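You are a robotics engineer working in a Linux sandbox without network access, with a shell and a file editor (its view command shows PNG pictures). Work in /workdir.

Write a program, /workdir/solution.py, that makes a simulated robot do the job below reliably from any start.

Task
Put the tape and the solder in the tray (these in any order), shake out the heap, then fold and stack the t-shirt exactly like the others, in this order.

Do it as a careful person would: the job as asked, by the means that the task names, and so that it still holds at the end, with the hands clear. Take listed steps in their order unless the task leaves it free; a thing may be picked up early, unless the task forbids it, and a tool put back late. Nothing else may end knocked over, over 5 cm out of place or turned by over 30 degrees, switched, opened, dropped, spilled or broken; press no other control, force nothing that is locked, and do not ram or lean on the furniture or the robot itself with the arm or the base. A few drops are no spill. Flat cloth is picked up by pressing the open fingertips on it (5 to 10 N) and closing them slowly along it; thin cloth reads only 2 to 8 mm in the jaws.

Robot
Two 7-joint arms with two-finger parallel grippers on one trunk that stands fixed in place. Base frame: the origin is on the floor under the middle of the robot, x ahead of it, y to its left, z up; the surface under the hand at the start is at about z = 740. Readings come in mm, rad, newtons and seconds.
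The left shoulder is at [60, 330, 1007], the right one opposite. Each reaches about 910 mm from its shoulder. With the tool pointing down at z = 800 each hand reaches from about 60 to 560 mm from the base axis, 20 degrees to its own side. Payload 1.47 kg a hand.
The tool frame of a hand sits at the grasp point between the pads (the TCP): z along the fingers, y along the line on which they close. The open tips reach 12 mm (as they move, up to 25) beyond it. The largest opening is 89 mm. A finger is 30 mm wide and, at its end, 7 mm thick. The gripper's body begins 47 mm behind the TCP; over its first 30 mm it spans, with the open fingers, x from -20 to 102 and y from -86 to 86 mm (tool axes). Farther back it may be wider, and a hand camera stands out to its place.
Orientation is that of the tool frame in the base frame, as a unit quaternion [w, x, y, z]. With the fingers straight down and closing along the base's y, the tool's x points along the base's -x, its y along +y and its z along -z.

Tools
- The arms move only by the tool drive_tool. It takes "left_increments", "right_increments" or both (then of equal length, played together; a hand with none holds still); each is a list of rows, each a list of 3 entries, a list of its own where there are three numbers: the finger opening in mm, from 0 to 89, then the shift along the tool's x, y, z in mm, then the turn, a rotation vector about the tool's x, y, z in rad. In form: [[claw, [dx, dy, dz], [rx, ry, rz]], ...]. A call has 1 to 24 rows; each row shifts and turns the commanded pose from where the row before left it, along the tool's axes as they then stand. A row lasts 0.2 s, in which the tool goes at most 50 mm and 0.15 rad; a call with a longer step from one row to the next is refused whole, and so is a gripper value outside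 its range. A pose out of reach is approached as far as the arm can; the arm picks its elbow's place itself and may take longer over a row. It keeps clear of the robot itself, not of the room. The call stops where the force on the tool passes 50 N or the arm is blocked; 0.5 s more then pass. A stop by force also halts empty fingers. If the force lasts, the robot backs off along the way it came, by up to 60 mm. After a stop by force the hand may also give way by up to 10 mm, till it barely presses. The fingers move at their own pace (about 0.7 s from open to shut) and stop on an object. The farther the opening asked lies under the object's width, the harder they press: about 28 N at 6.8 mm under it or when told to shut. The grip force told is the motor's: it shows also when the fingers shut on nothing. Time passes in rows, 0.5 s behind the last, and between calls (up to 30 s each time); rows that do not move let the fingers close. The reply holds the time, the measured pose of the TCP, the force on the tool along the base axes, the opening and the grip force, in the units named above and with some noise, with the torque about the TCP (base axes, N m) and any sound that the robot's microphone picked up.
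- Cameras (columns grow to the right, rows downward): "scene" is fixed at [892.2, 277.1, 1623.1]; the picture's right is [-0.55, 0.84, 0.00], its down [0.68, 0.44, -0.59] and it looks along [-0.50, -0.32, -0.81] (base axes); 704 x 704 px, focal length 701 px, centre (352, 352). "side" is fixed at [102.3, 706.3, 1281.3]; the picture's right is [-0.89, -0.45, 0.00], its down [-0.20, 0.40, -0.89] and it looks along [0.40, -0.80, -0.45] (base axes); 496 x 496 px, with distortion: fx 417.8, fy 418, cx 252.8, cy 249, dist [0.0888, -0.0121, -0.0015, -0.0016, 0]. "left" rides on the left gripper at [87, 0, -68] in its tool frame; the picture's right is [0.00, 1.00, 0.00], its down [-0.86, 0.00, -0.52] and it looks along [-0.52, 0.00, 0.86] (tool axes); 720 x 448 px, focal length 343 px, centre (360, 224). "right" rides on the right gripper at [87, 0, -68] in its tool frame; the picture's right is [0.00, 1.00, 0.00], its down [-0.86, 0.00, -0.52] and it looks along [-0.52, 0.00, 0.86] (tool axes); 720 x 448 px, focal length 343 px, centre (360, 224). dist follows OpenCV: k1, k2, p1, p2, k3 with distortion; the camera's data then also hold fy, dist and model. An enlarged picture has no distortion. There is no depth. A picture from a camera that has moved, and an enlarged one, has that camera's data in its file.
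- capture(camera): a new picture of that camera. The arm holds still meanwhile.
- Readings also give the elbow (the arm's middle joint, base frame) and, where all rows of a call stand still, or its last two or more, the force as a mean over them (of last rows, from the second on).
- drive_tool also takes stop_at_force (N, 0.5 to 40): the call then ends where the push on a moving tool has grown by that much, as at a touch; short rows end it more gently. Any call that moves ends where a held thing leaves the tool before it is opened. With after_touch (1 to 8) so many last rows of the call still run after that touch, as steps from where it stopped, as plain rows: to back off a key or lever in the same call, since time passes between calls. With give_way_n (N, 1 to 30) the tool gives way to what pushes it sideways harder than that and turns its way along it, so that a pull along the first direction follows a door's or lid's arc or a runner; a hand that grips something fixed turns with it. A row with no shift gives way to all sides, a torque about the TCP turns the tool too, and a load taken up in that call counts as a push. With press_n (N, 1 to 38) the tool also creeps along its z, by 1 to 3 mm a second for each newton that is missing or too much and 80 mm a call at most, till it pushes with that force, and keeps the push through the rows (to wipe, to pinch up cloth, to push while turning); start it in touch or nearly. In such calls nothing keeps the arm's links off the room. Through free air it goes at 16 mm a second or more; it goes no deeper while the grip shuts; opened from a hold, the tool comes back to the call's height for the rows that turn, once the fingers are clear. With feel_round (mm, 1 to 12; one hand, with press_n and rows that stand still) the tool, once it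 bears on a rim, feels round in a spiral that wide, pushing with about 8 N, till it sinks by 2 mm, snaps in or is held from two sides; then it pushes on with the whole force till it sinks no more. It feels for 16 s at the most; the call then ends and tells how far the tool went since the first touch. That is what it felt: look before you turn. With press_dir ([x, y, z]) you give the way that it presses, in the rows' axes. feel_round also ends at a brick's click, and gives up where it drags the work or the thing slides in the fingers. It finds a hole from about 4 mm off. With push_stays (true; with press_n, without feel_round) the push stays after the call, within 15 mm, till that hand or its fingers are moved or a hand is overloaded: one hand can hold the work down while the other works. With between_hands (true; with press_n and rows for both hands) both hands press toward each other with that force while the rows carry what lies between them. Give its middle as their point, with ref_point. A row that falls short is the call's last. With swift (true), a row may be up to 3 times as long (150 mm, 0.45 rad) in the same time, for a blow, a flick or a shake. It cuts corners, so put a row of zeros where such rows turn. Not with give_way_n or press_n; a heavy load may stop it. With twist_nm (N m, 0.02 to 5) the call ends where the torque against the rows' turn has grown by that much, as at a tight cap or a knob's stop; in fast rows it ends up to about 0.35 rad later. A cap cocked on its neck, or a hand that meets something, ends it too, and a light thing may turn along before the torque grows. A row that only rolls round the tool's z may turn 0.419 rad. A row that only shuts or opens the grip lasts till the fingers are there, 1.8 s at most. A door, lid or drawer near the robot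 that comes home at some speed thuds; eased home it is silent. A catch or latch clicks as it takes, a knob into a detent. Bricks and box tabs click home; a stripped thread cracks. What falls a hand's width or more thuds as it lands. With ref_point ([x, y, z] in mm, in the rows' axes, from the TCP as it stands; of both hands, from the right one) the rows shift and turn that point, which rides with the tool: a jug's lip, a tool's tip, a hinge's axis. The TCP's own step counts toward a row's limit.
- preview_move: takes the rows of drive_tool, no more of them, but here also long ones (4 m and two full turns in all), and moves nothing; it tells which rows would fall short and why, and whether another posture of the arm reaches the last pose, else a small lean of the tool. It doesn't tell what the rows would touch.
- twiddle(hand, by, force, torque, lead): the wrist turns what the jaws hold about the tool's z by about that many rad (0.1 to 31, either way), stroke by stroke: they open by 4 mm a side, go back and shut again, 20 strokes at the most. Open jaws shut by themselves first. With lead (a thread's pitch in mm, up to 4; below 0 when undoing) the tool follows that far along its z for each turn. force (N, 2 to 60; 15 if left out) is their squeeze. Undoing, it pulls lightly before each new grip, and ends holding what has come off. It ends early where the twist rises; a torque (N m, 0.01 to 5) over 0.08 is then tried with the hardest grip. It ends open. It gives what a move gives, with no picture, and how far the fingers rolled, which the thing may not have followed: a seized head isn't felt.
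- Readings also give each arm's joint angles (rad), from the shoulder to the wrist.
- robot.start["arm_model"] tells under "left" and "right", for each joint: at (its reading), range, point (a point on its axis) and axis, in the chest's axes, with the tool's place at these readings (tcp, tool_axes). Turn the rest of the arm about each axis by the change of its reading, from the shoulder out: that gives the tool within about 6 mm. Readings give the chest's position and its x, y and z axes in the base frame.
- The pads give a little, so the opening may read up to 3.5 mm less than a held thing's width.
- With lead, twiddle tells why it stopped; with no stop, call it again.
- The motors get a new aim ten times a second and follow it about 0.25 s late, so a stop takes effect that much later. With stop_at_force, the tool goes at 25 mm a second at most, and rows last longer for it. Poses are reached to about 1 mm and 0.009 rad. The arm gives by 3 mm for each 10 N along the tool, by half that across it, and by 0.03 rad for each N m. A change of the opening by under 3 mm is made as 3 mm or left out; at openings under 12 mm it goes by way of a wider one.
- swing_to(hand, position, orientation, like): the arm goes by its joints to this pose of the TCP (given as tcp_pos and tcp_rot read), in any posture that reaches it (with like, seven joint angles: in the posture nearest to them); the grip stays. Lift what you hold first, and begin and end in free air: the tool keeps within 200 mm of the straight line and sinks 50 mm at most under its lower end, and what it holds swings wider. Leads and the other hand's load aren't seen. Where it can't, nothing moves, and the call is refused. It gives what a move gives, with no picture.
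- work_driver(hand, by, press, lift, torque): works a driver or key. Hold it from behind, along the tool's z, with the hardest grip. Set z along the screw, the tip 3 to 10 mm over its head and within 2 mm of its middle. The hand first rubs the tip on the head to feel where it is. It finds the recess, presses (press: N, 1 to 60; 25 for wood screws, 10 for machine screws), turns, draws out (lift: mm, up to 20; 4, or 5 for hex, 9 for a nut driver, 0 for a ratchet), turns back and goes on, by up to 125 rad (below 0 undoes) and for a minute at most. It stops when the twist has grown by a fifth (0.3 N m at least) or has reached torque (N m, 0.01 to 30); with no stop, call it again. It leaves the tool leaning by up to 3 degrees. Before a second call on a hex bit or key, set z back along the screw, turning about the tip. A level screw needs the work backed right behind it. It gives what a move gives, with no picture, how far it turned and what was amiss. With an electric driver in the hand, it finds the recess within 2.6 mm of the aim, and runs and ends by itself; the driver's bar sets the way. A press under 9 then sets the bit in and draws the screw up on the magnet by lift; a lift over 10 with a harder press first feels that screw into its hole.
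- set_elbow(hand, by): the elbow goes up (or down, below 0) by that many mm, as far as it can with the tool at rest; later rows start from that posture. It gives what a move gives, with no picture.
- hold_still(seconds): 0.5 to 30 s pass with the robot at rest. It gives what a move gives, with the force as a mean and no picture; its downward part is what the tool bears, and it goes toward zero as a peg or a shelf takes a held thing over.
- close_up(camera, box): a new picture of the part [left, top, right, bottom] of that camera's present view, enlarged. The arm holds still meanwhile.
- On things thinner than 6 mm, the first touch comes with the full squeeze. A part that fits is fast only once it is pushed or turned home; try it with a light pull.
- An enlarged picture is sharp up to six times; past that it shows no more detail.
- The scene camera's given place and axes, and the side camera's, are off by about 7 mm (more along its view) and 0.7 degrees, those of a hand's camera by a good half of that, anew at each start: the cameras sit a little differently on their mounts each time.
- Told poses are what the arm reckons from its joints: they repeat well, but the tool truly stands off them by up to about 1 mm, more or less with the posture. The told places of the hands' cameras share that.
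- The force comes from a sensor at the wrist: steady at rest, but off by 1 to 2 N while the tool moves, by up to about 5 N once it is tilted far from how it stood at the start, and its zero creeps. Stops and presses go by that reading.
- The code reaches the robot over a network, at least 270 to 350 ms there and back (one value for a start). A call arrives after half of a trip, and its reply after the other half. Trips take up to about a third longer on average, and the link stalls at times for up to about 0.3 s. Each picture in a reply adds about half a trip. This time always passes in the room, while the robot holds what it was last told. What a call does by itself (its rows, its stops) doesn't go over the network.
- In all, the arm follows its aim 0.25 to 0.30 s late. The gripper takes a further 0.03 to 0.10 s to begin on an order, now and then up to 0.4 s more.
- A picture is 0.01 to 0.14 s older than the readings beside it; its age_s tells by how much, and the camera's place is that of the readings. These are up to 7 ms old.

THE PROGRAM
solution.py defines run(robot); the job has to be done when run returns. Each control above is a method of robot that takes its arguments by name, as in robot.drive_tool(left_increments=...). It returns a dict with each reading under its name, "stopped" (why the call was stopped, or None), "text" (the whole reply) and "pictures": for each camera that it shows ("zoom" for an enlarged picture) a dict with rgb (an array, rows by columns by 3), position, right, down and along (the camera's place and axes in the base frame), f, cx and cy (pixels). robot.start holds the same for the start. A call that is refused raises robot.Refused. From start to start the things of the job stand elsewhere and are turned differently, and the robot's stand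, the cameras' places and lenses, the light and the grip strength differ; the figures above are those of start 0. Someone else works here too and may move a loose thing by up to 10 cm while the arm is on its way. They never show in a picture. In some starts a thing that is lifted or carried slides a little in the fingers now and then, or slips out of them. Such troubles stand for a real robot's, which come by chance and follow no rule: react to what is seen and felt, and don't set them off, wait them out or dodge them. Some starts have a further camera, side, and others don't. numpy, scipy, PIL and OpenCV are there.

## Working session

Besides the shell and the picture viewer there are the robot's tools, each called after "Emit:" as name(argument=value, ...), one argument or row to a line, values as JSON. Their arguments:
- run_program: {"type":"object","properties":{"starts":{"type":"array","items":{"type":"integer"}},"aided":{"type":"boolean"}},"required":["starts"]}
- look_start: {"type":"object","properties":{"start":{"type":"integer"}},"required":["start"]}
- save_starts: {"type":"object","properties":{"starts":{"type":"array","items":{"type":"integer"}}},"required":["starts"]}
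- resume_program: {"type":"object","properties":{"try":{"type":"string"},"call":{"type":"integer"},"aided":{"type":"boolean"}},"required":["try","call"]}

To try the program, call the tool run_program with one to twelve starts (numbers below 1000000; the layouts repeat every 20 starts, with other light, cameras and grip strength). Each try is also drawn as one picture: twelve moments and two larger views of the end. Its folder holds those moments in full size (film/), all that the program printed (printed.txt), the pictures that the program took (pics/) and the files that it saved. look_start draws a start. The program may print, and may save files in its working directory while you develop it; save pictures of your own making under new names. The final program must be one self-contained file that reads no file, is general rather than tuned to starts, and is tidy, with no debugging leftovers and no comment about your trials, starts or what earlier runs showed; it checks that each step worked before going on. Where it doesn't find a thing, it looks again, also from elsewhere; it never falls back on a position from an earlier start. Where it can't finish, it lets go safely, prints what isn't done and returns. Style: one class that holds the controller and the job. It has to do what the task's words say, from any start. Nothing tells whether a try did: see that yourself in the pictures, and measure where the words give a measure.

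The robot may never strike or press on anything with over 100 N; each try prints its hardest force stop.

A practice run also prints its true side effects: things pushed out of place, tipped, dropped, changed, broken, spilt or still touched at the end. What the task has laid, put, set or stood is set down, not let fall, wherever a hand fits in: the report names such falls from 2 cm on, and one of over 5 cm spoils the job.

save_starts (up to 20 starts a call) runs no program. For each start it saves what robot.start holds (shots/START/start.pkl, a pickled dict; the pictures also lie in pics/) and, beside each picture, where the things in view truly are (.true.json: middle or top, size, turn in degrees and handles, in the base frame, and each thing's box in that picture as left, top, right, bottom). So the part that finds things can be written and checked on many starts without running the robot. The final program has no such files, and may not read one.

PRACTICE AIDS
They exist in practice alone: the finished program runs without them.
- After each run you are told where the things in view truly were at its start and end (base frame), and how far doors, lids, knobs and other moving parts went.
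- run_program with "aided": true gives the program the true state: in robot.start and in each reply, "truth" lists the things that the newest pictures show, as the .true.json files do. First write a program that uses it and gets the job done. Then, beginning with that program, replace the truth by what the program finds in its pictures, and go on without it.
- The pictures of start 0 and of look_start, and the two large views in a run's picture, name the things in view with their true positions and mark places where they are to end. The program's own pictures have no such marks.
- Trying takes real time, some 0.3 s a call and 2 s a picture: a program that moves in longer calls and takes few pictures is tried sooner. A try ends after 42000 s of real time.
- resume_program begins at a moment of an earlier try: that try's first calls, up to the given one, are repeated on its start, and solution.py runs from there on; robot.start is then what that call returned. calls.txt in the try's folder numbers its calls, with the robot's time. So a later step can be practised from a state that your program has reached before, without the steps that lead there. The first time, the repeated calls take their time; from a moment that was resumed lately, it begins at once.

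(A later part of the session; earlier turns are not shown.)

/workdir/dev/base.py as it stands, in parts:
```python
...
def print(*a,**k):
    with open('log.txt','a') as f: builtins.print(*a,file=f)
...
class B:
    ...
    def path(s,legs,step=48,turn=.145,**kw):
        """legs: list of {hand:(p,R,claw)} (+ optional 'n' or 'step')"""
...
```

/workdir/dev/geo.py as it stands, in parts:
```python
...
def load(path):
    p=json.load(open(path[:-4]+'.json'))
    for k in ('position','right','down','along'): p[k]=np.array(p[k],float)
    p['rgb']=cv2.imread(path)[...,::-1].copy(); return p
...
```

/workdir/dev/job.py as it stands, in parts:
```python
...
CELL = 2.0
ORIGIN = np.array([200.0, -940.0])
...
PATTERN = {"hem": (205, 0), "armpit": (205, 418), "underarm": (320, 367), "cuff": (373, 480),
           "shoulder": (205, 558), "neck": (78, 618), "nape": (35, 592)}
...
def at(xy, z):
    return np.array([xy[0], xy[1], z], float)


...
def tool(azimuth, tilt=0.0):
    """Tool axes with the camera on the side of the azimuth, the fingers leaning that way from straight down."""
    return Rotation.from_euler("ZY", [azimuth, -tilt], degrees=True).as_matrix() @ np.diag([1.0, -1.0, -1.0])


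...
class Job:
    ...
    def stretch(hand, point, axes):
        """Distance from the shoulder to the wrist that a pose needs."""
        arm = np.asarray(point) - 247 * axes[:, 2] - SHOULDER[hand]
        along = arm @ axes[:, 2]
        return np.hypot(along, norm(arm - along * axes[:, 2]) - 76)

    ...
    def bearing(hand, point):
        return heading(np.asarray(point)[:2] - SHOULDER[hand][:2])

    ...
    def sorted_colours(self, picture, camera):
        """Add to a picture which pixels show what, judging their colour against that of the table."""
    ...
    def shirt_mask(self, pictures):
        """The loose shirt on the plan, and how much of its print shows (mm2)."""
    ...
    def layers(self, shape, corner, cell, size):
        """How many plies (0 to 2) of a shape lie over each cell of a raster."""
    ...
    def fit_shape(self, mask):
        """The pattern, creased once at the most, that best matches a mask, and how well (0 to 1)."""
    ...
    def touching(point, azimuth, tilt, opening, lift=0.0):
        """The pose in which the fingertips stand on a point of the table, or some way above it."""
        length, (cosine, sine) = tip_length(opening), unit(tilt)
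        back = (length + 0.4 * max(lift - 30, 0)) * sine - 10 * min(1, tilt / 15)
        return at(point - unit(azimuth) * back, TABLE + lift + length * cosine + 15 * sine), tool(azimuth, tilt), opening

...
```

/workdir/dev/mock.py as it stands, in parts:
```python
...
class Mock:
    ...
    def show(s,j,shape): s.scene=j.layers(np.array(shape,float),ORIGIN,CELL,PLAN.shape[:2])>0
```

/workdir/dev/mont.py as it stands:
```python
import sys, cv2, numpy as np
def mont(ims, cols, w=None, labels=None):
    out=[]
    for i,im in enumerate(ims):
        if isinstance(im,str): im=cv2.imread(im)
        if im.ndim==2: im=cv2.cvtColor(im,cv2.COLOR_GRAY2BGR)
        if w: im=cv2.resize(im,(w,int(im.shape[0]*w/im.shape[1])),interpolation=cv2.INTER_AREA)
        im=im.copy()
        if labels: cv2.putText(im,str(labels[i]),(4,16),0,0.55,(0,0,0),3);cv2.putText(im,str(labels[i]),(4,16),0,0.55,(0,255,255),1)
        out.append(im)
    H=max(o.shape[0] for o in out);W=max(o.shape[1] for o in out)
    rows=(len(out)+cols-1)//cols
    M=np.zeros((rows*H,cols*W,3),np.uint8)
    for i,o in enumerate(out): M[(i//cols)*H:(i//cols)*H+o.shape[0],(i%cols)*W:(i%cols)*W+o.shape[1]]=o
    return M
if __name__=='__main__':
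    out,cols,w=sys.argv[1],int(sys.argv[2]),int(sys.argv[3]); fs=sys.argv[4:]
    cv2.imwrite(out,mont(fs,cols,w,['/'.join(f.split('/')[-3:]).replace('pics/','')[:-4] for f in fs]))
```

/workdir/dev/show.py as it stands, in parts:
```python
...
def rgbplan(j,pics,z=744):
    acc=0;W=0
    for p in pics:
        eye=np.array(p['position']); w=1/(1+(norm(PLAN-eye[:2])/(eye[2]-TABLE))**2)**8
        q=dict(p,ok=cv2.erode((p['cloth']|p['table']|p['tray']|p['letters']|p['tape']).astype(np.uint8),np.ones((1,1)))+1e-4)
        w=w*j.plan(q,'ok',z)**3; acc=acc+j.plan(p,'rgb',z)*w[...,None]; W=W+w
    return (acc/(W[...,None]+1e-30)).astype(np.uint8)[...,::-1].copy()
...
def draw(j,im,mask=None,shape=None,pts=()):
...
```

View /workdir/view/a0.png

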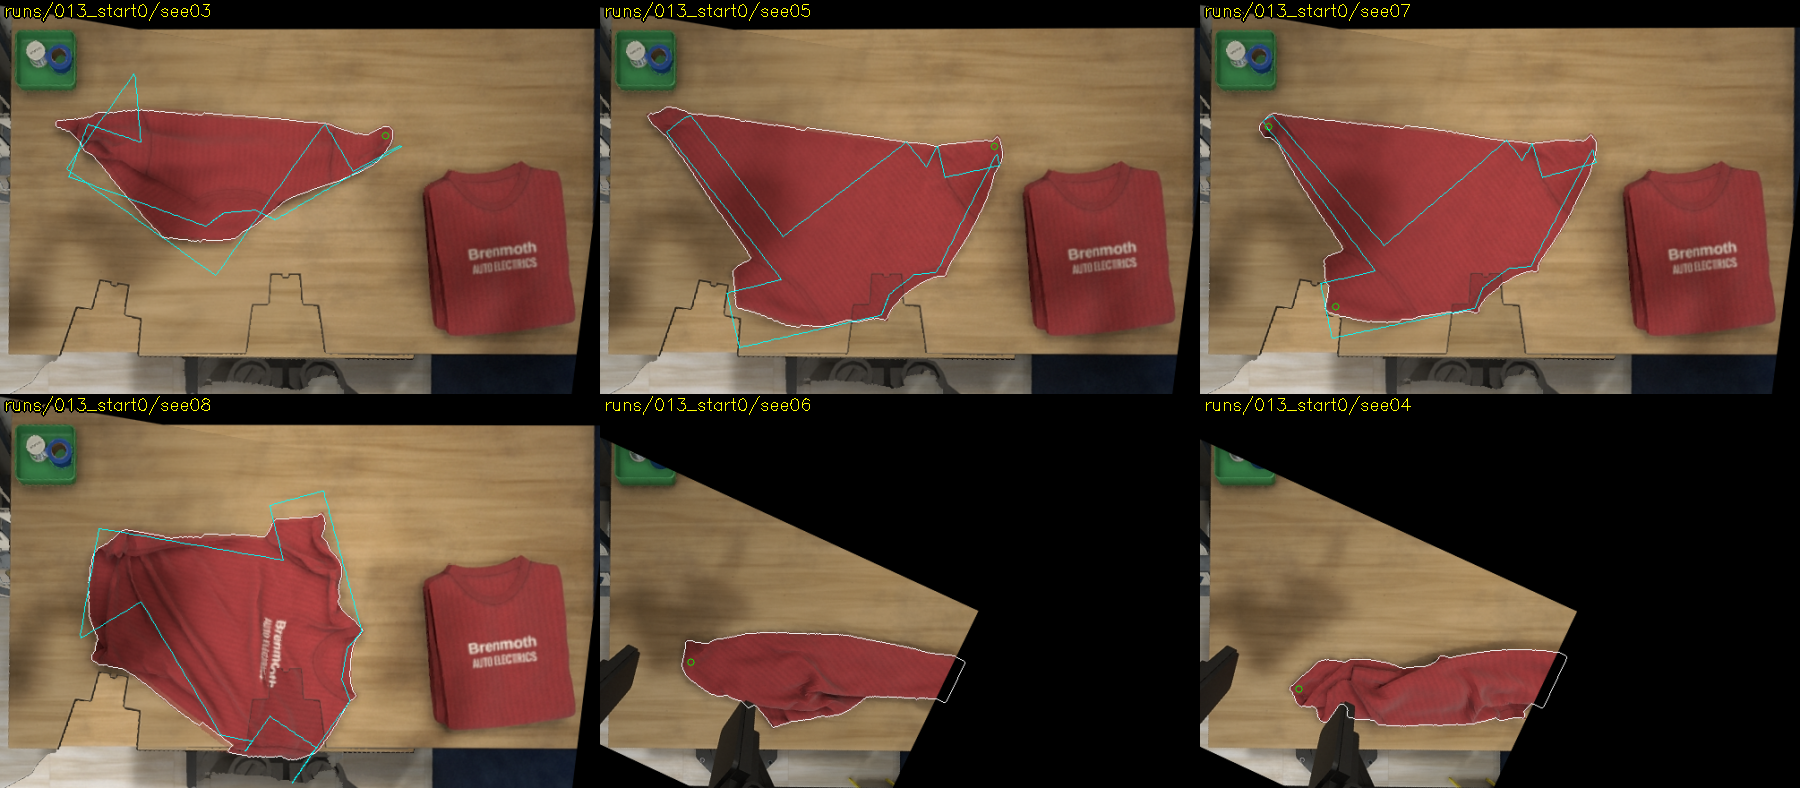

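View /workdir/view/a4.png

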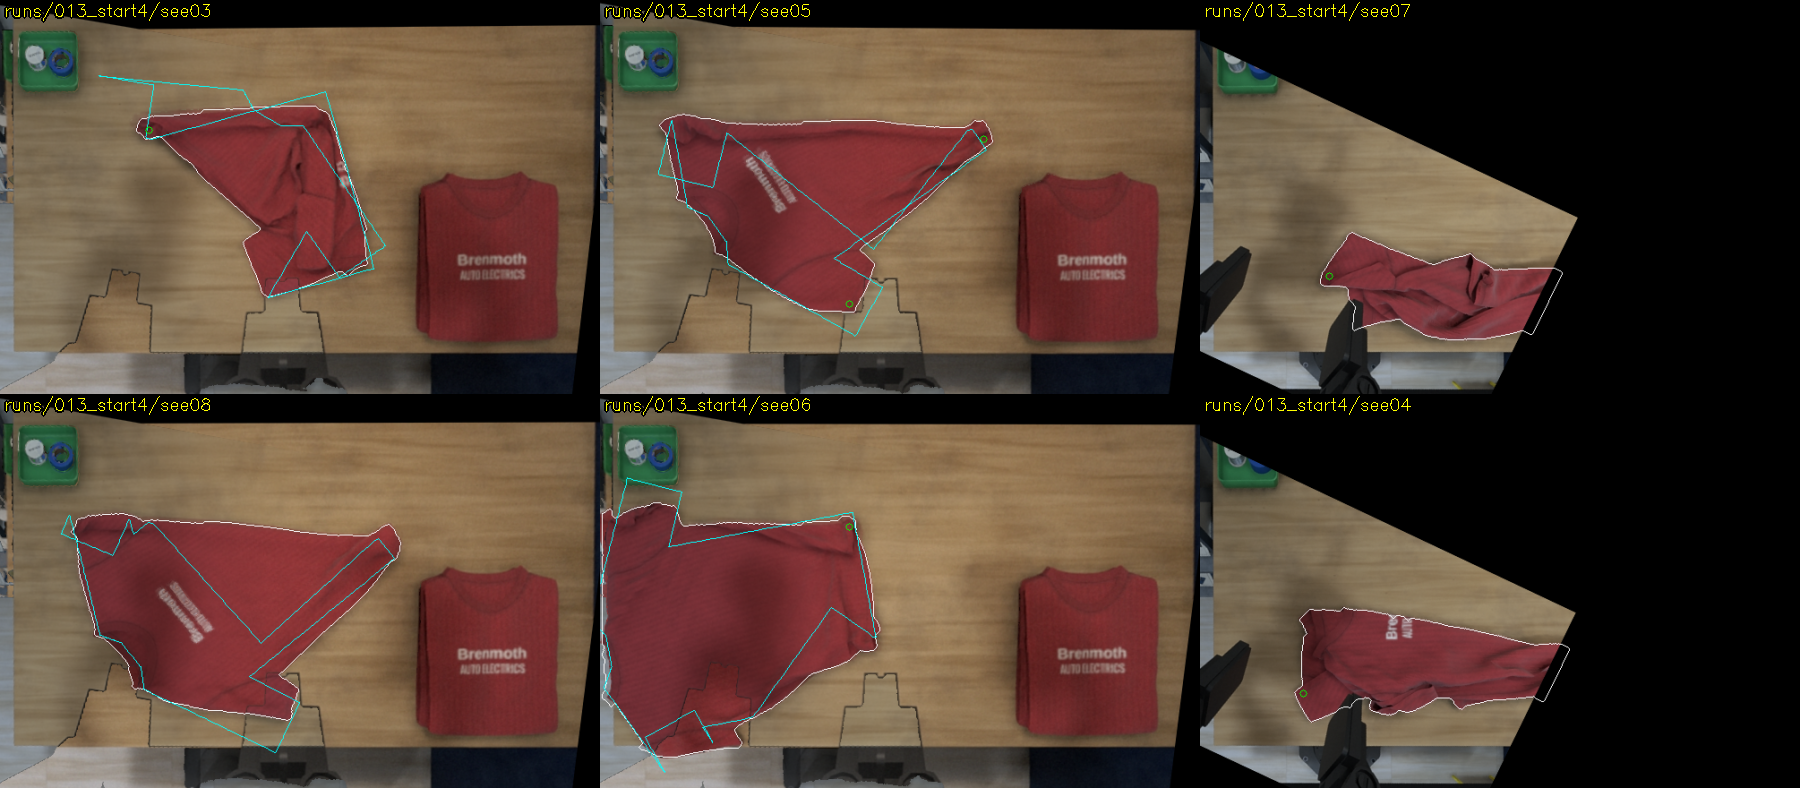

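View /workdir/view/a6.png

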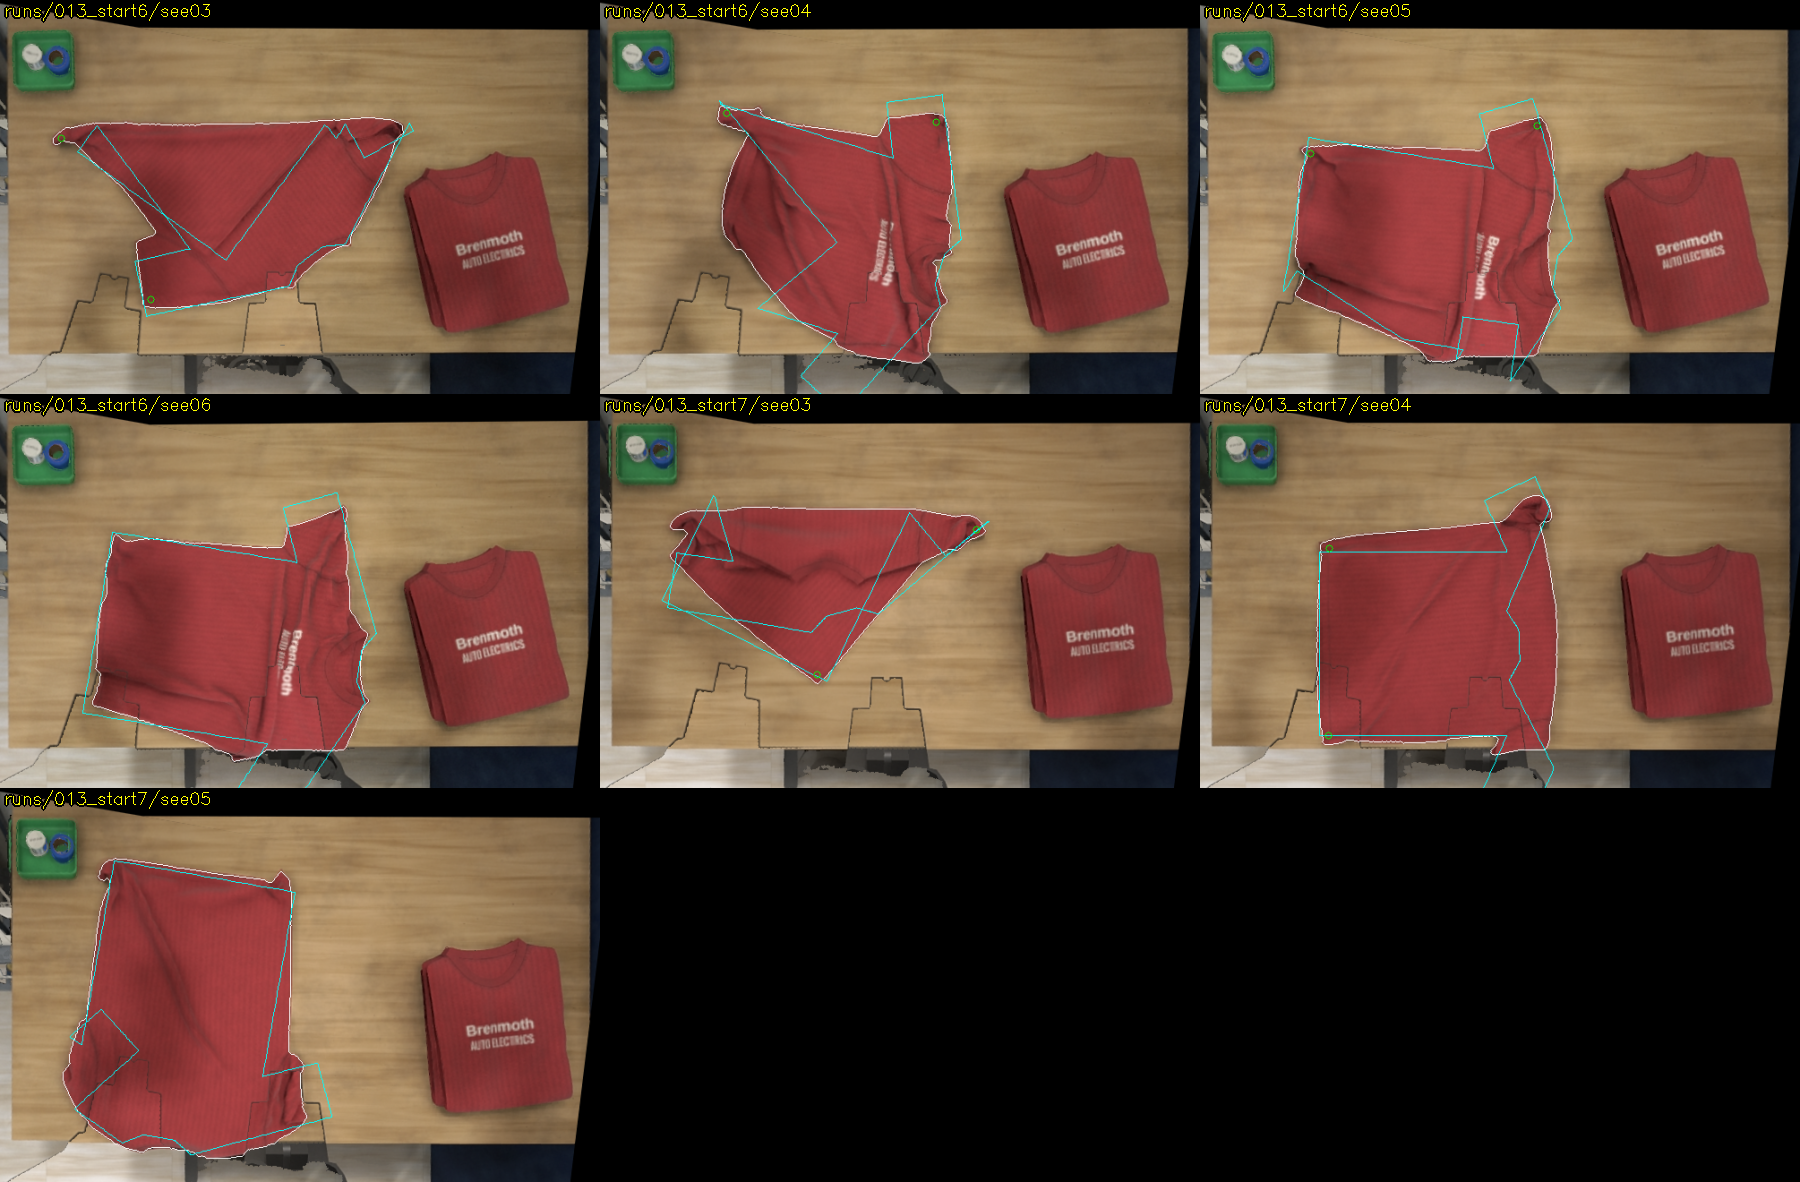

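```bash
cd /workdir; ls runs/013_start0/pics | tr '\n' ' '; echo; cat dev/geo.py | head -40; for k in 4 6 7; do grep -n -E "pinch \{|taut |own_corners|##" runs/013_start$k/log.txt | cut -c1-200; echo; done; python3 - <<'E'
import json,glob
for f in sorted(glob.glob('shots/*/pics/*scene.json')):
    d=json.load(open(f)); print(f.split('/')[1],[round(v) for v in d['position']],[round(v,2) for v in d['along']],round(d['f']))
E
```

```text
000_left.json 000_left.png 000_right.json 000_right.png 000_scene.json 000_scene.png 000_side.json 000_side.png 005_right.json 005_right.png 006_right.json 006_right.png 009_right.json 009_right.png 011_right.json 011_right.png 023_right.json 023_right.png 024_right.json 024_right.png 026_right.json 026_right.png 027_right.json 027_right.png 030_right.json 030_right.png 032_right.json 032_right.png 044_right.json 044_right.png 045_right.json 045_right.png 048_right.json 048_right.png 049_left.json 049_left.png 051_left.json 051_left.png 052_left.json 052_left.png 055_left.json 055_left.png 064_left.json 064_left.png 067_left.json 067_left.png 069_left.json 069_left.png 070_right.json 070_right.png 080_left.json 080_left.png 089_left.json 089_left.png 090_right.json 090_right.png 098_left.json 098_left.png 107_left.json 107_left.png 108_right.json 108_right.png 116_left.json 116_left.png 125_left.json 125_left.png 126_right.json 126_right.png 135_left.json 135_left.png 136_right.json 136_right.png 
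import numpy as np, cv2, json, pickle
def load(path):
    p=json.load(open(path[:-4]+'.json'))
    for k in ('position','right','down','along'): p[k]=np.array(p[k],float)
    p['rgb']=cv2.imread(path)[...,::-1].copy(); return p
def project(p,P):
    d=np.asarray(P,float)-p['position']; z=d@p['along']
    x=(d@p['right'])/z; y=(d@p['down'])/z
    if 'dist' in p:
        k1,k2,p1,p2,k3=p['dist']; r=x*x+y*y; g=1+k1*r+k2*r*r+k3*r**3
        x,y=x*g+2*p1*x*y+p2*(r+2*x*x), y*g+p1*(r+2*y*y)+2*p2*x*y
    u=p['f']*x+p['cx']; v=p.get('fy',p['f'])*y+p['cy']
    u=np.where(z>1,u,-1e4)
    return np.stack([u,v],-1)
def back(p,u,v,z):
    d=p['along']+p['right']*(u-p['cx'])/p['f']+p['down']*(v-p['cy'])/p['f']
    return p['position']+d*(z-p['position'][2])/d[2]
def ortho(p,z=740,x0=150,x1=1150,y0=-1000,y1=500,s=2.0,grid=True):
    xs=np.arange(x1,x0,-s); ys=np.arange(y1,y0,-s)
    X,Y=np.meshgrid(xs,ys,indexing='ij')
    uv=project(p,np.stack([X,Y,np.full_like(X,z)],-1)).astype(np.float32)
    im=cv2.remap(p['rgb'],uv[...,0]-.5,uv[...,1]-.5,cv2.INTER_LINEAR)[...,::-1].copy()
    if grid:
        for x in range(int(np.ceil(x0/100))*100,x1,100):
            r=int((x1-x)/s); im[r,::3]=255; cv2.putText(im,str(x),(2,r-2),0,.4,(0,255,255),1)
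        for y in range(int(np.ceil(y0/100))*100,y1,100):
            c=min(int((y1-y)/s),im.shape[1]-1); im[::3,c]=255; cv2.putText(im,str(y),(c+2,12),0,.4,(0,255,255),1)
    return im
5:     {'top_z': 859.0, 'own_corners': [[774, -246, 742], [634, -275, 741], [749, -133, 742], [731, -308, 741]], 'lies_open': 0.13, 'neck': [512, -209, 744]}
40:## pile (array([ 500.61831665, -672.67230225]), 0.46205270290374756, array([357.69805908, 283.41015625]))
61:## 0 area 44832 letters 600.0 [724, -330, 283, 0, 1] 0.3 clock 93.1
63:   pinch {'right': ([538, -204], -11, [-10, 0])} (60,) {}
69:     {'top_z': 964.0, 'own_corners': [[537, -184, 742], [508, -341, 768], [462, -258, 744], [546, -259, 741]], 'lies_open': 0.16, 'neck': [382, -290, 749]}
71:   pinch {'left': ([543, -202], -115, [-113, 10])} (60,) {}
75:   taut 377.7239997670257
80:     {'top_z': 793.0, 'own_corners': [[779, 96, 747], [572, -220, 753], [472, -292, 764], [428, -216, 741]], 'lies_open': 0.35, 'neck': [480, -415, 763]}
84:## 1 area 122676 letters 496.0 [607, -75, 239, 248, 19] 0.72 clock 139.6
86:   pinch {'right': ([787, 66], -31, [4, 40])} (60,) {}
92:     {'top_z': 927.0, 'own_corners': [[496, -434, 912], [401, -180, 742], [387, 185, 746], [382, 9, 745]], 'lies_open': 0.32, 'neck': [560, 148, 757]}
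94:   pinch {'left': ([411, 168], -93, [-95, 0])} (60,) {}
98:   taut 715.413593664532
103:     {'top_z': 779.0, 'own_corners': [[793, -435, 750], [565, -214, 743], [777, 258, 756], [400, -131, 741]], 'lies_open': 0.57, 'neck': [582, 177, 742]}
107:## 2 area 195504 letters 5996.0 [708, -60, 36, 323, 96] 0.9 clock 183.0
108:   pinch {'right': ([768, -459], 73, [60, 10]), 'left': ([399, -158], 30, [-15, 30])} () {}
112:   taut 524.0663698425992
117:     {'top_z': 782.0, 'own_corners': [[734, -172, 759], [558, -200, 741], [360, 215, 741], [780, 351, 752]], 'lies_open': 0.75, 'neck': [471, 389, 740]}
121:## 3 area 261996 letters 320.0 [549, 141, 11, 202, 207] 0.91 clock 207.0
123:   pinch {'right': ([782, -157], 133, [-47, 20])} (60,) {}
129:     {'top_z': 953.0, 'own_corners': [[474, -456, 905], [468, -205, 783], [469, 130, 747], [390, -56, 749]], 'lies_open': 0.25, 'neck': [381, 39, 750]}
131:   pinch {'left': ([461, 111], -75, [-74, 0])} (60,) {}
135:   taut 683.5067666087879
140:     {'top_z': 782.0, 'own_corners': [[743, -465, 742], [538, -220, 742], [764, 242, 760], [409, -205, 741]], 'lies_open': 0.64, 'neck': [489, 133, 742]}
144:## 4 area 222424 letters 5788.0 [649, -81, 39, 316, 136] 0.87 clock 248.6

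5:     {'top_z': 859.0, 'own_corners': [[518, -214, 742], [658, -184, 741], [543, -326, 742], [561, -151, 741]], 'lies_open': 0.13, 'neck': [781, -251, 744]}
40:## pile (array([ 534.11450195, -671.00952148]), 13.657641410827637, array([350.40188599, 277.07754517]))
61:## 0 area 46836 letters 400.0 [645, -117, 97, 360, 0] 0.32 clock 99.2
63:   pinch {'right': ([552, -310], 7, [7, 0])} (60,) {}
69:     {'top_z': 960.0, 'own_corners': [[460, 88, 752], [492, -91, 742], [480, -440, 914], [509, 60, 756]], 'lies_open': 0.26, 'neck': [514, -208, 750]}
71:   pinch {'left': ([429, 76], -93, [-95, 0])} (60,) {}
75:   taut 748.2069499810865
80:     {'top_z': 789.0, 'own_corners': [[756, 270, 742], [515, -60, 746], [767, -489, 764], [389, 50, 745]], 'lies_open': 0.61, 'neck': [493, -312, 742]}
84:## 1 area 210608 letters 0.0 [701, -148, 127, 233, 101] 0.91 clock 146.8
85:   pinch {'left': ([770, 263], -61, [-60, 5]), 'right': ([409, 61], -40, [8, 30])} () {}
89:   taut 521.2979570264974
94:     {'top_z': 779.0, 'own_corners': [[838, 126, 742], [570, 96, 741], [389, -262, 741], [790, -369, 766]], 'lies_open': 0.64, 'neck': [479, -353, 743]}
98:## 2 area 222592 letters 3908.0 [550, -129, 163, 299, 203] 0.86 clock 175.4
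99:   pinch {'left': ([825, 117], -146, [19, 30]), 'right': ([806, -353], 146, [-32, 15])} () {}
103:   taut 511.9825192328347
108:     {'top_z': 780.0, 'own_corners': [[741, 170, 762], [427, 185, 742], [282, -243, 591], [794, -367, 750]], 'lies_open': 0.73, 'neck': [481, -382, 742]}
112:## 3 area 251428 letters 3556.0 [512, -155, 171, 348, 214] 0.9 clock 202.2
113:   pinch {'left': ([737, 151], -132, [50, 0]), 'right': ([798, -354], 156, [-22, 10])} () {}
117:   taut 521.0430500448116
122:     {'top_z': 782.0, 'own_corners': [[767, 142, 750], [380, 194, 742], [276, -253, 579], [803, -377, 750]], 'lies_open': 0.76, 'neck': [467, -408, 742]}
126:## 4 area 260380 letters 3900.0 [511, -164, 171, 4, 629] 0.89 clock 226.9

5:     {'top_z': 900.0, 'own_corners': [[556, -192, 742], [605, -211, 741], [553, -301, 753], [573, -267, 744]], 'lies_open': 0.12, 'neck': [675, -218, 833]}
32:## solder: stopped in row 13 (right hand): the held thing left the tool; the commanded pose is now the measured one
53:## pile (array([ 545.02087402, -691.48254395]), 6.054191589355469, array([353.6829834 , 279.13140869]))
74:## 0 area 48112 letters 0.0 [726, -300, 116, 180, 2] 0.33 clock 120.4
76:   pinch {'right': ([579, -324], 64, [66, 0])} (60,) {}
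82:     {'top_z': 943.0, 'own_corners': [[473, 126, 742], [507, -120, 741], [499, -433, 915], [505, 129, 765]], 'lies_open': 0.23, 'neck': [453, -205, 742]}
84:   pinch {'left': ([520, 119], -107, [-110, 0])} (60,) {}
88:   taut 658.5149580685317
93:     {'top_z': 791.0, 'own_corners': [[702, 227, 751], [429, -88, 742], [770, -410, 757], [778, 228, 770]], 'lies_open': 0.45, 'neck': [687, -108, 746]}
97:## 1 area 154836 letters 0.0 [825, -77, 105, 249, 9] 0.83 clock 166.9
98:   pinch {'left': ([452, -87], 4, [-7, 30]), 'right': ([776, -442], 78, [61, 15])} () {}
102:   taut 515.8989920517388
107:     {'top_z': 787.0, 'own_corners': [[302, 126, 742], [740, 137, 753], [815, -353, 763], [370, -368, 751]], 'lies_open': 0.73, 'neck': [572, -290, 742]}
111:## 2 area 255792 letters 0.0 [521, -218, 180, 91, 169] 0.88 clock 191.2
112:   pinch {'left': ([316, 111], -47, [-46, 0]), 'right': ([734, 109], -133, [48, 30])} (40,) {}
116:   taut 406.30733441571044
122:     {'top_z': 781.0, 'own_corners': [[874, 180, 742], [892, -227, 756], [330, -244, 752], [450, 213, 741]], 'lies_open': 0.84, 'neck': [268, 17, 723]}
126:## 3 area 288940 letters 0.0 [537, 2, 80, 14, 241] 0.9 clock 222.6

0 [892, 277, 1623] [-0.5, -0.32, -0.81] 701
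1 [880, -427, 1670] [-0.46, 0.37, -0.81] 539
10 [640, 441, 1650] [-0.28, -0.5, -0.82] 659
11 [825, 452, 1545] [-0.42, -0.52, -0.74] 715
12 [718, -628, 1607] [-0.33, 0.56, -0.76] 588
13 [855, -549, 1633] [-0.44, 0.46, -0.77] 555
14 [865, 311, 1621] [-0.45, -0.35, -0.82] 742
15 [912, 82, 1692] [-0.51, -0.15, -0.85] 682
16 [773, 595, 1412] [-0.41, -0.67, -0.62] 791
17 [793, 590, 1409] [-0.43, -0.66, -0.61] 786
18 [767, 538, 1490] [-0.34, -0.64, -0.69] 738
19 [731, -792, 1977] [-0.26, 0.51, -0.82] 824
2 [888, -700, 1424] [-0.5, 0.64, -0.58] 589
3 [765, 558, 1471] [-0.39, -0.63, -0.67] 738
4 [792, 504, 1517] [-0.41, -0.57, -0.72] 722
5 [752, -615, 1606] [-0.36, 0.55, -0.75] 576
6 [905, -429, 1629] [-0.49, 0.39, -0.78] 547
7 [705, 408, 1642] [-0.28, -0.49, -0.83] 685
8 [953, 86, 1660] [-0.55, -0.15, -0.82] 677
9 [936, 368, 1523] [-0.55, -0.41, -0.72] 734
```

View /workdir/runs/013_start7/film.png

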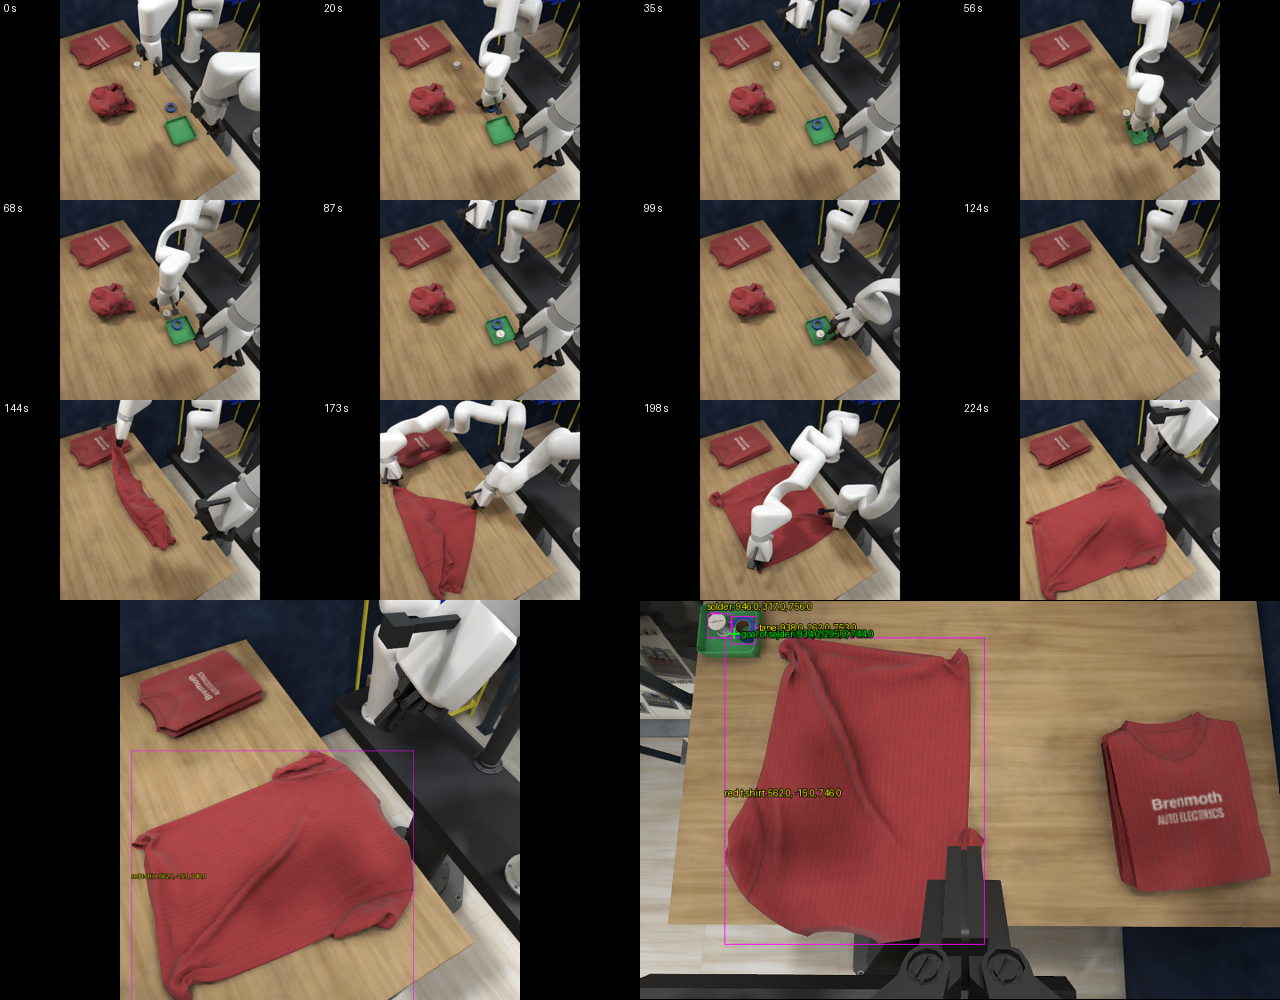

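```bash
cd /workdir; cat > dev/masks.py <<'E'
import sys,glob,pickle,os
sys.path.insert(0,'/workdir/dev')
from geo import load
from job import *
import job
class Fake: start={}
def surveys(d):
    j=Job(Fake())
    if os.path.exists(d+'/state.pkl'): j.__dict__.update(pickle.load(open(d+'/state.pkl','rb')))
    else: j.pile=(np.array([530,-700.]),0,np.array([420,350.]))
    out=[]
    for f in sorted(glob.glob(d+'/pics/*_left.png')):
        n=int(os.path.basename(f)[:3]); g=f'{d}/pics/{n+1:03d}_right.png'
        if n and os.path.exists(g):
            a,b=load(f),load(g)
            if a['position'][2]>1200 and b['position'][2]>1200: out.append([j.sorted_colours(a,'left'),j.sorted_colours(b,'right')])
    return j,out
E
cat > /tmp/cal.py <<'E'
import sys; sys.path.insert(0,'/workdir/dev')
from masks import *
import show
from mont import mont
M=[]
for d,ks in (('013_start0',(2,3)),('013_start4',(2,4)),('013_start6',(1,))):
    j,S=surveys('runs/'+d)
    for k in ks:
        m,L=j.shirt_mask(S[k]); sh,q=j.fit_shape(m); M.append([m,sh,show.rgbplan(j,S[k])]); print(d,k,np.round(sh),q)
keys=list(PATTERN)
def setp(p):
    W,av,uu,uv,cu,cv,sv,nu,nv=p
    PATTERN.update(hem=(W,0),armpit=(W,av),underarm=(uu,uv),cuff=(cu,cv),shoulder=(W,sv),neck=(nu,nv),nape=(35,nv-22))
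def mis(m,sh):
    model=(j.layers(sh,ORIGIN,CELL*2,m[::2,::2].shape)>0); c=m[::2,::2]
    return 1-(model&c).sum()/(model|c).sum()
p=np.array([205,418,320,367,373,480,558,78,618.])
for it in range(6):
    def f(p): setp(p); return np.mean([mis(m,sh) for m,sh,_ in M])
    r=optimize.minimize(lambda q:f(np.r_[205,q]),p[1:],method='Nelder-Mead',options=dict(initial_simplex=p[1:]+np.vstack([np.zeros(8),np.eye(8)*15]),maxfev=500)); p=np.r_[205,r.x]; setp(p)
    for x in M:
        x[1]=optimize.minimize(lambda s:mis(x[0],s),x[1],method='Nelder-Mead',options=dict(initial_simplex=x[1]+np.vstack([np.zeros(5),np.diag([10,10,3,4,12])]),maxfev=300)).x
    print(np.round(p),f(p))
cv2.imwrite('view/b.png',mont([show.draw(j,im,m,sh)[40:,:540] for m,sh,im in M],3,None,['']*5))
E
python3 /tmp/cal.py
```

```text
013_start0 2 [ 634. -126.  128.  225.  147.] 0.8657562109545256
013_start0 3 [ 651. -116.  127.  227.  132.] 0.8866995073891626
013_start4 2 [708. -60.  36. 323.  96.] 0.8966660848315587
013_start4 4 [649. -81.  39. 316. 136.] 0.8698651134273452
013_start6 1 [ 701. -148.  127.  233.  101.] 0.911163258464633
[205. 260. 340. 424. 325. 490. 562.  68. 630.] 0.07569508652989691
[205. 260. 343. 424. 325. 491. 562.  68. 630.] 0.07488475957607019
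[205. 260. 343. 424. 325. 491. 562.  68. 630.] 0.07448223791782338
[205. 260. 343. 424. 325. 491. 562.  68. 630.] 0.07413424728021505
[205. 260. 343. 424. 325. 491. 562.  68. 630.] 0.07413424728021505
[205. 260. 343. 424. 325. 491. 562.  68. 630.] 0.07413424728021505
```

View /workdir/view/b.png

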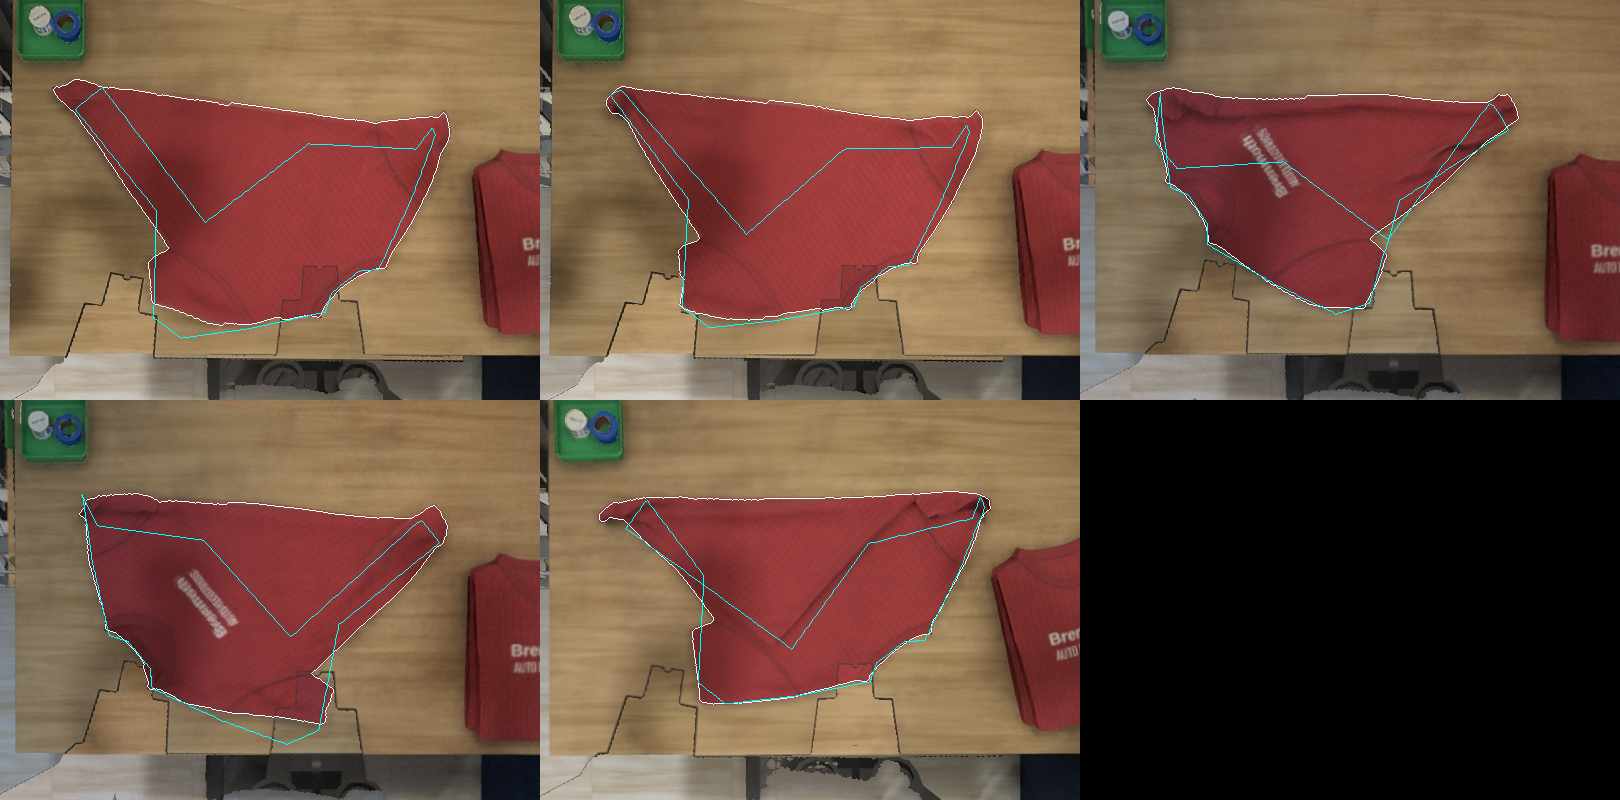

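```bash
cd /workdir; cat dev/kin.py | head -60; python3 - <<'E'
import sys,pickle; sys.path.insert(0,'dev')
from job import *
s=pickle.load(open('shots/0/start.pkl','rb'))
m=s['arm_model']['right']
print(m if not isinstance(m,dict) else {k:v for k,v in m.items()})
for t in (0,20,30,45,55,60,65,70):
    r=max(r for r in range(600,950) if Job.stretch('right',Job.touching(np.array([60.+r,-330]),0,t,40)[0],tool(0,t))<634); print(t,r)
for z in (1250,1300,1345,1400):
    print(z,max(x for x in range(600,1000) if min(Job.stretch('left',[x,135,z],tool(Job.bearing('left',[x,135]),t)) for t in range(0,140,2))<630))
for p in ([306,-183],[306,-143],[351,-39],[405,-434],[300,-215]):
    print(p,[round(Job.stretch('right',at(p,766),tool(a,t))) for a,t in((0,0),(0,20),(0,45),(0,-20),(90,0))])
print(Job.stretch('left',[356,133,960],tool(-34,30)))
E
```

```text
import numpy as np, pickle
from scipy.spatial.transform import Rotation as Rot
def frame(yaw=0., tilt=0., toward=0.):
    R0=np.diag([-1.,1.,-1.]); a=np.radians(toward)
    return Rot.from_rotvec(np.radians(tilt)*np.array([np.sin(a),-np.cos(a),0])).as_matrix()@Rot.from_euler('z',yaw,degrees=True).as_matrix()@R0
def rod(a,t):
    K=np.array([[0,-a[2],a[1]],[a[2],0,-a[0]],[-a[1],a[0],0]]); return np.eye(3)+np.sin(t)*K+(1-np.cos(t))*K@K
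class Arm:
    def __init__(s,st,h):
        m=st['arm_model'][h]; c=np.array(st['chest position'])
        s.q0=np.array(m['at']); s.lim=np.array(m['range']); s.pt=np.array(m['point'])+c; s.ax=np.array(m['axis']); s.ax/=np.linalg.norm(s.ax,axis=1)[:,None]
        s.tcp=np.array(m['tcp'])+c; s.R=Rot.from_matrix(np.array(m['tool_axes']).T).as_matrix()
    def fk(s,q):
        R=np.eye(3); t=np.zeros(3); P=[];A=[]
        for i in range(7):
            P.append(R@s.pt[i]+t); A.append(R@s.ax[i])
            Q=rod(s.ax[i],q[i]-s.q0[i]); t=t+R@(s.pt[i]-Q@s.pt[i]); R=R@Q
        return R@s.tcp+t,R@s.R,np.array(P),np.array(A)
    def ik(s,p,R,q=None,it=60):
        q=(s.q0 if q is None else q).copy(); mid=s.lim.mean(1); half=(s.lim[:,1]-s.lim[:,0])/2
        for k in range(it):
            x,Q,P,A=s.fk(q); e=np.r_[(p-x)/300,Rot.from_matrix(R@Q.T).as_rotvec()]
            if np.linalg.norm(e)<1e-3: break
            J=np.vstack([np.cross(A,x-P).T/300,A.T]); n=np.linalg.norm(e); e=e*min(1,.3/n)
            w=np.ones(7)
            for _ in range(3):
                Jw=J*w; dq=w*(Jw.T@np.linalg.solve(Jw@Jw.T+1e-3*np.eye(6),e))
                bad=((q+dq>s.lim[:,1]-.02)&(dq>0))|((q+dq<s.lim[:,0]+.02)&(dq<0))
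                if not (bad&(w>0)).any(): break
                w[bad]=0
            q=np.clip(q+dq,s.lim[:,0]+.02,s.lim[:,1]-.02)
        x,Q,P,A=s.fk(q)
        return q,np.linalg.norm(p-x)+300*np.linalg.norm(Rot.from_matrix(R@Q.T).as_rotvec())
st=pickle.load(open('/workdir/shots/0/start.pkl','rb'))
ARM={h:Arm(st,h) for h in ('left','right')}
if __name__=='__main__':
    a=ARM['right']; print(a.fk(np.array([0.019, 0.508, -1.042, 1.211, 0.436, 1.653, -3.021]))[:2])
    print(a.fk(np.array([2.244, -1.091, -1.098, 0.82, -1.468, 2.492, -3.056]))[0])
    for h in ARM:
        a=ARM[h]; print(h); x,Q,P,A=a.fk(np.zeros(7)); print(np.round(P),np.round(A,2),x,np.round(Q,2))
{'at': [0.98157, -0.33179, -0.30665, 2.01638, -0.09948, 1.44217, -2.43945], 'range': [[-3.05433, 3.05433], [-2.02458, 2.05949], [-3.05433, 3.05433], [-0.05236, 3.15905], [-3.05433, 3.05433], [-1.65806, 3.10669], [-3.05433, 3.05433]], 'point': [[60.0, -330.0, 0.0], [60.0, -330.0, 0.0], [7.0, -409.3, 277.0], [46.4, -378.8, 293.3], [318.0, -158.6, 326.2], [318.0, -158.6, 326.2], [376.0, -109.4, 229.3]], 'axis': [[0.0, 0.0, 1.0], [-0.8314, 0.5557, 0.0], [-0.181, -0.2708, 0.9455], [-0.634, 0.767, 0.0983], [0.7564, 0.6416, -0.1273], [-0.6469, 0.7626, -0.0002], [0.0009, 0.0005, -1.0]], 'slides': [False, False, False, False, False, False, False], 'tcp': [376.1, -109.3, 79.5], 'tool_axes': [[-1.0, -0.0013, -0.0009], [-0.0013, 1.0, 0.0005], [0.0009, 0.0005, -1.0]]}
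0 709
20 787
30 822
45 858
55 869
60 869
65 867
70 861
1250 891
1300 875
1345 858
1400 832
[306, -183] [211, 148, 121, 290, 211]
[306, -143] [233, 175, 148, 307, 233]
[351, -39] [336, 283, 253, 402, 336]
[405, -434] [284, 211, 175, 371, 284]
[300, -215] [190, 124, 101, 273, 190]
210.37116961377015
```

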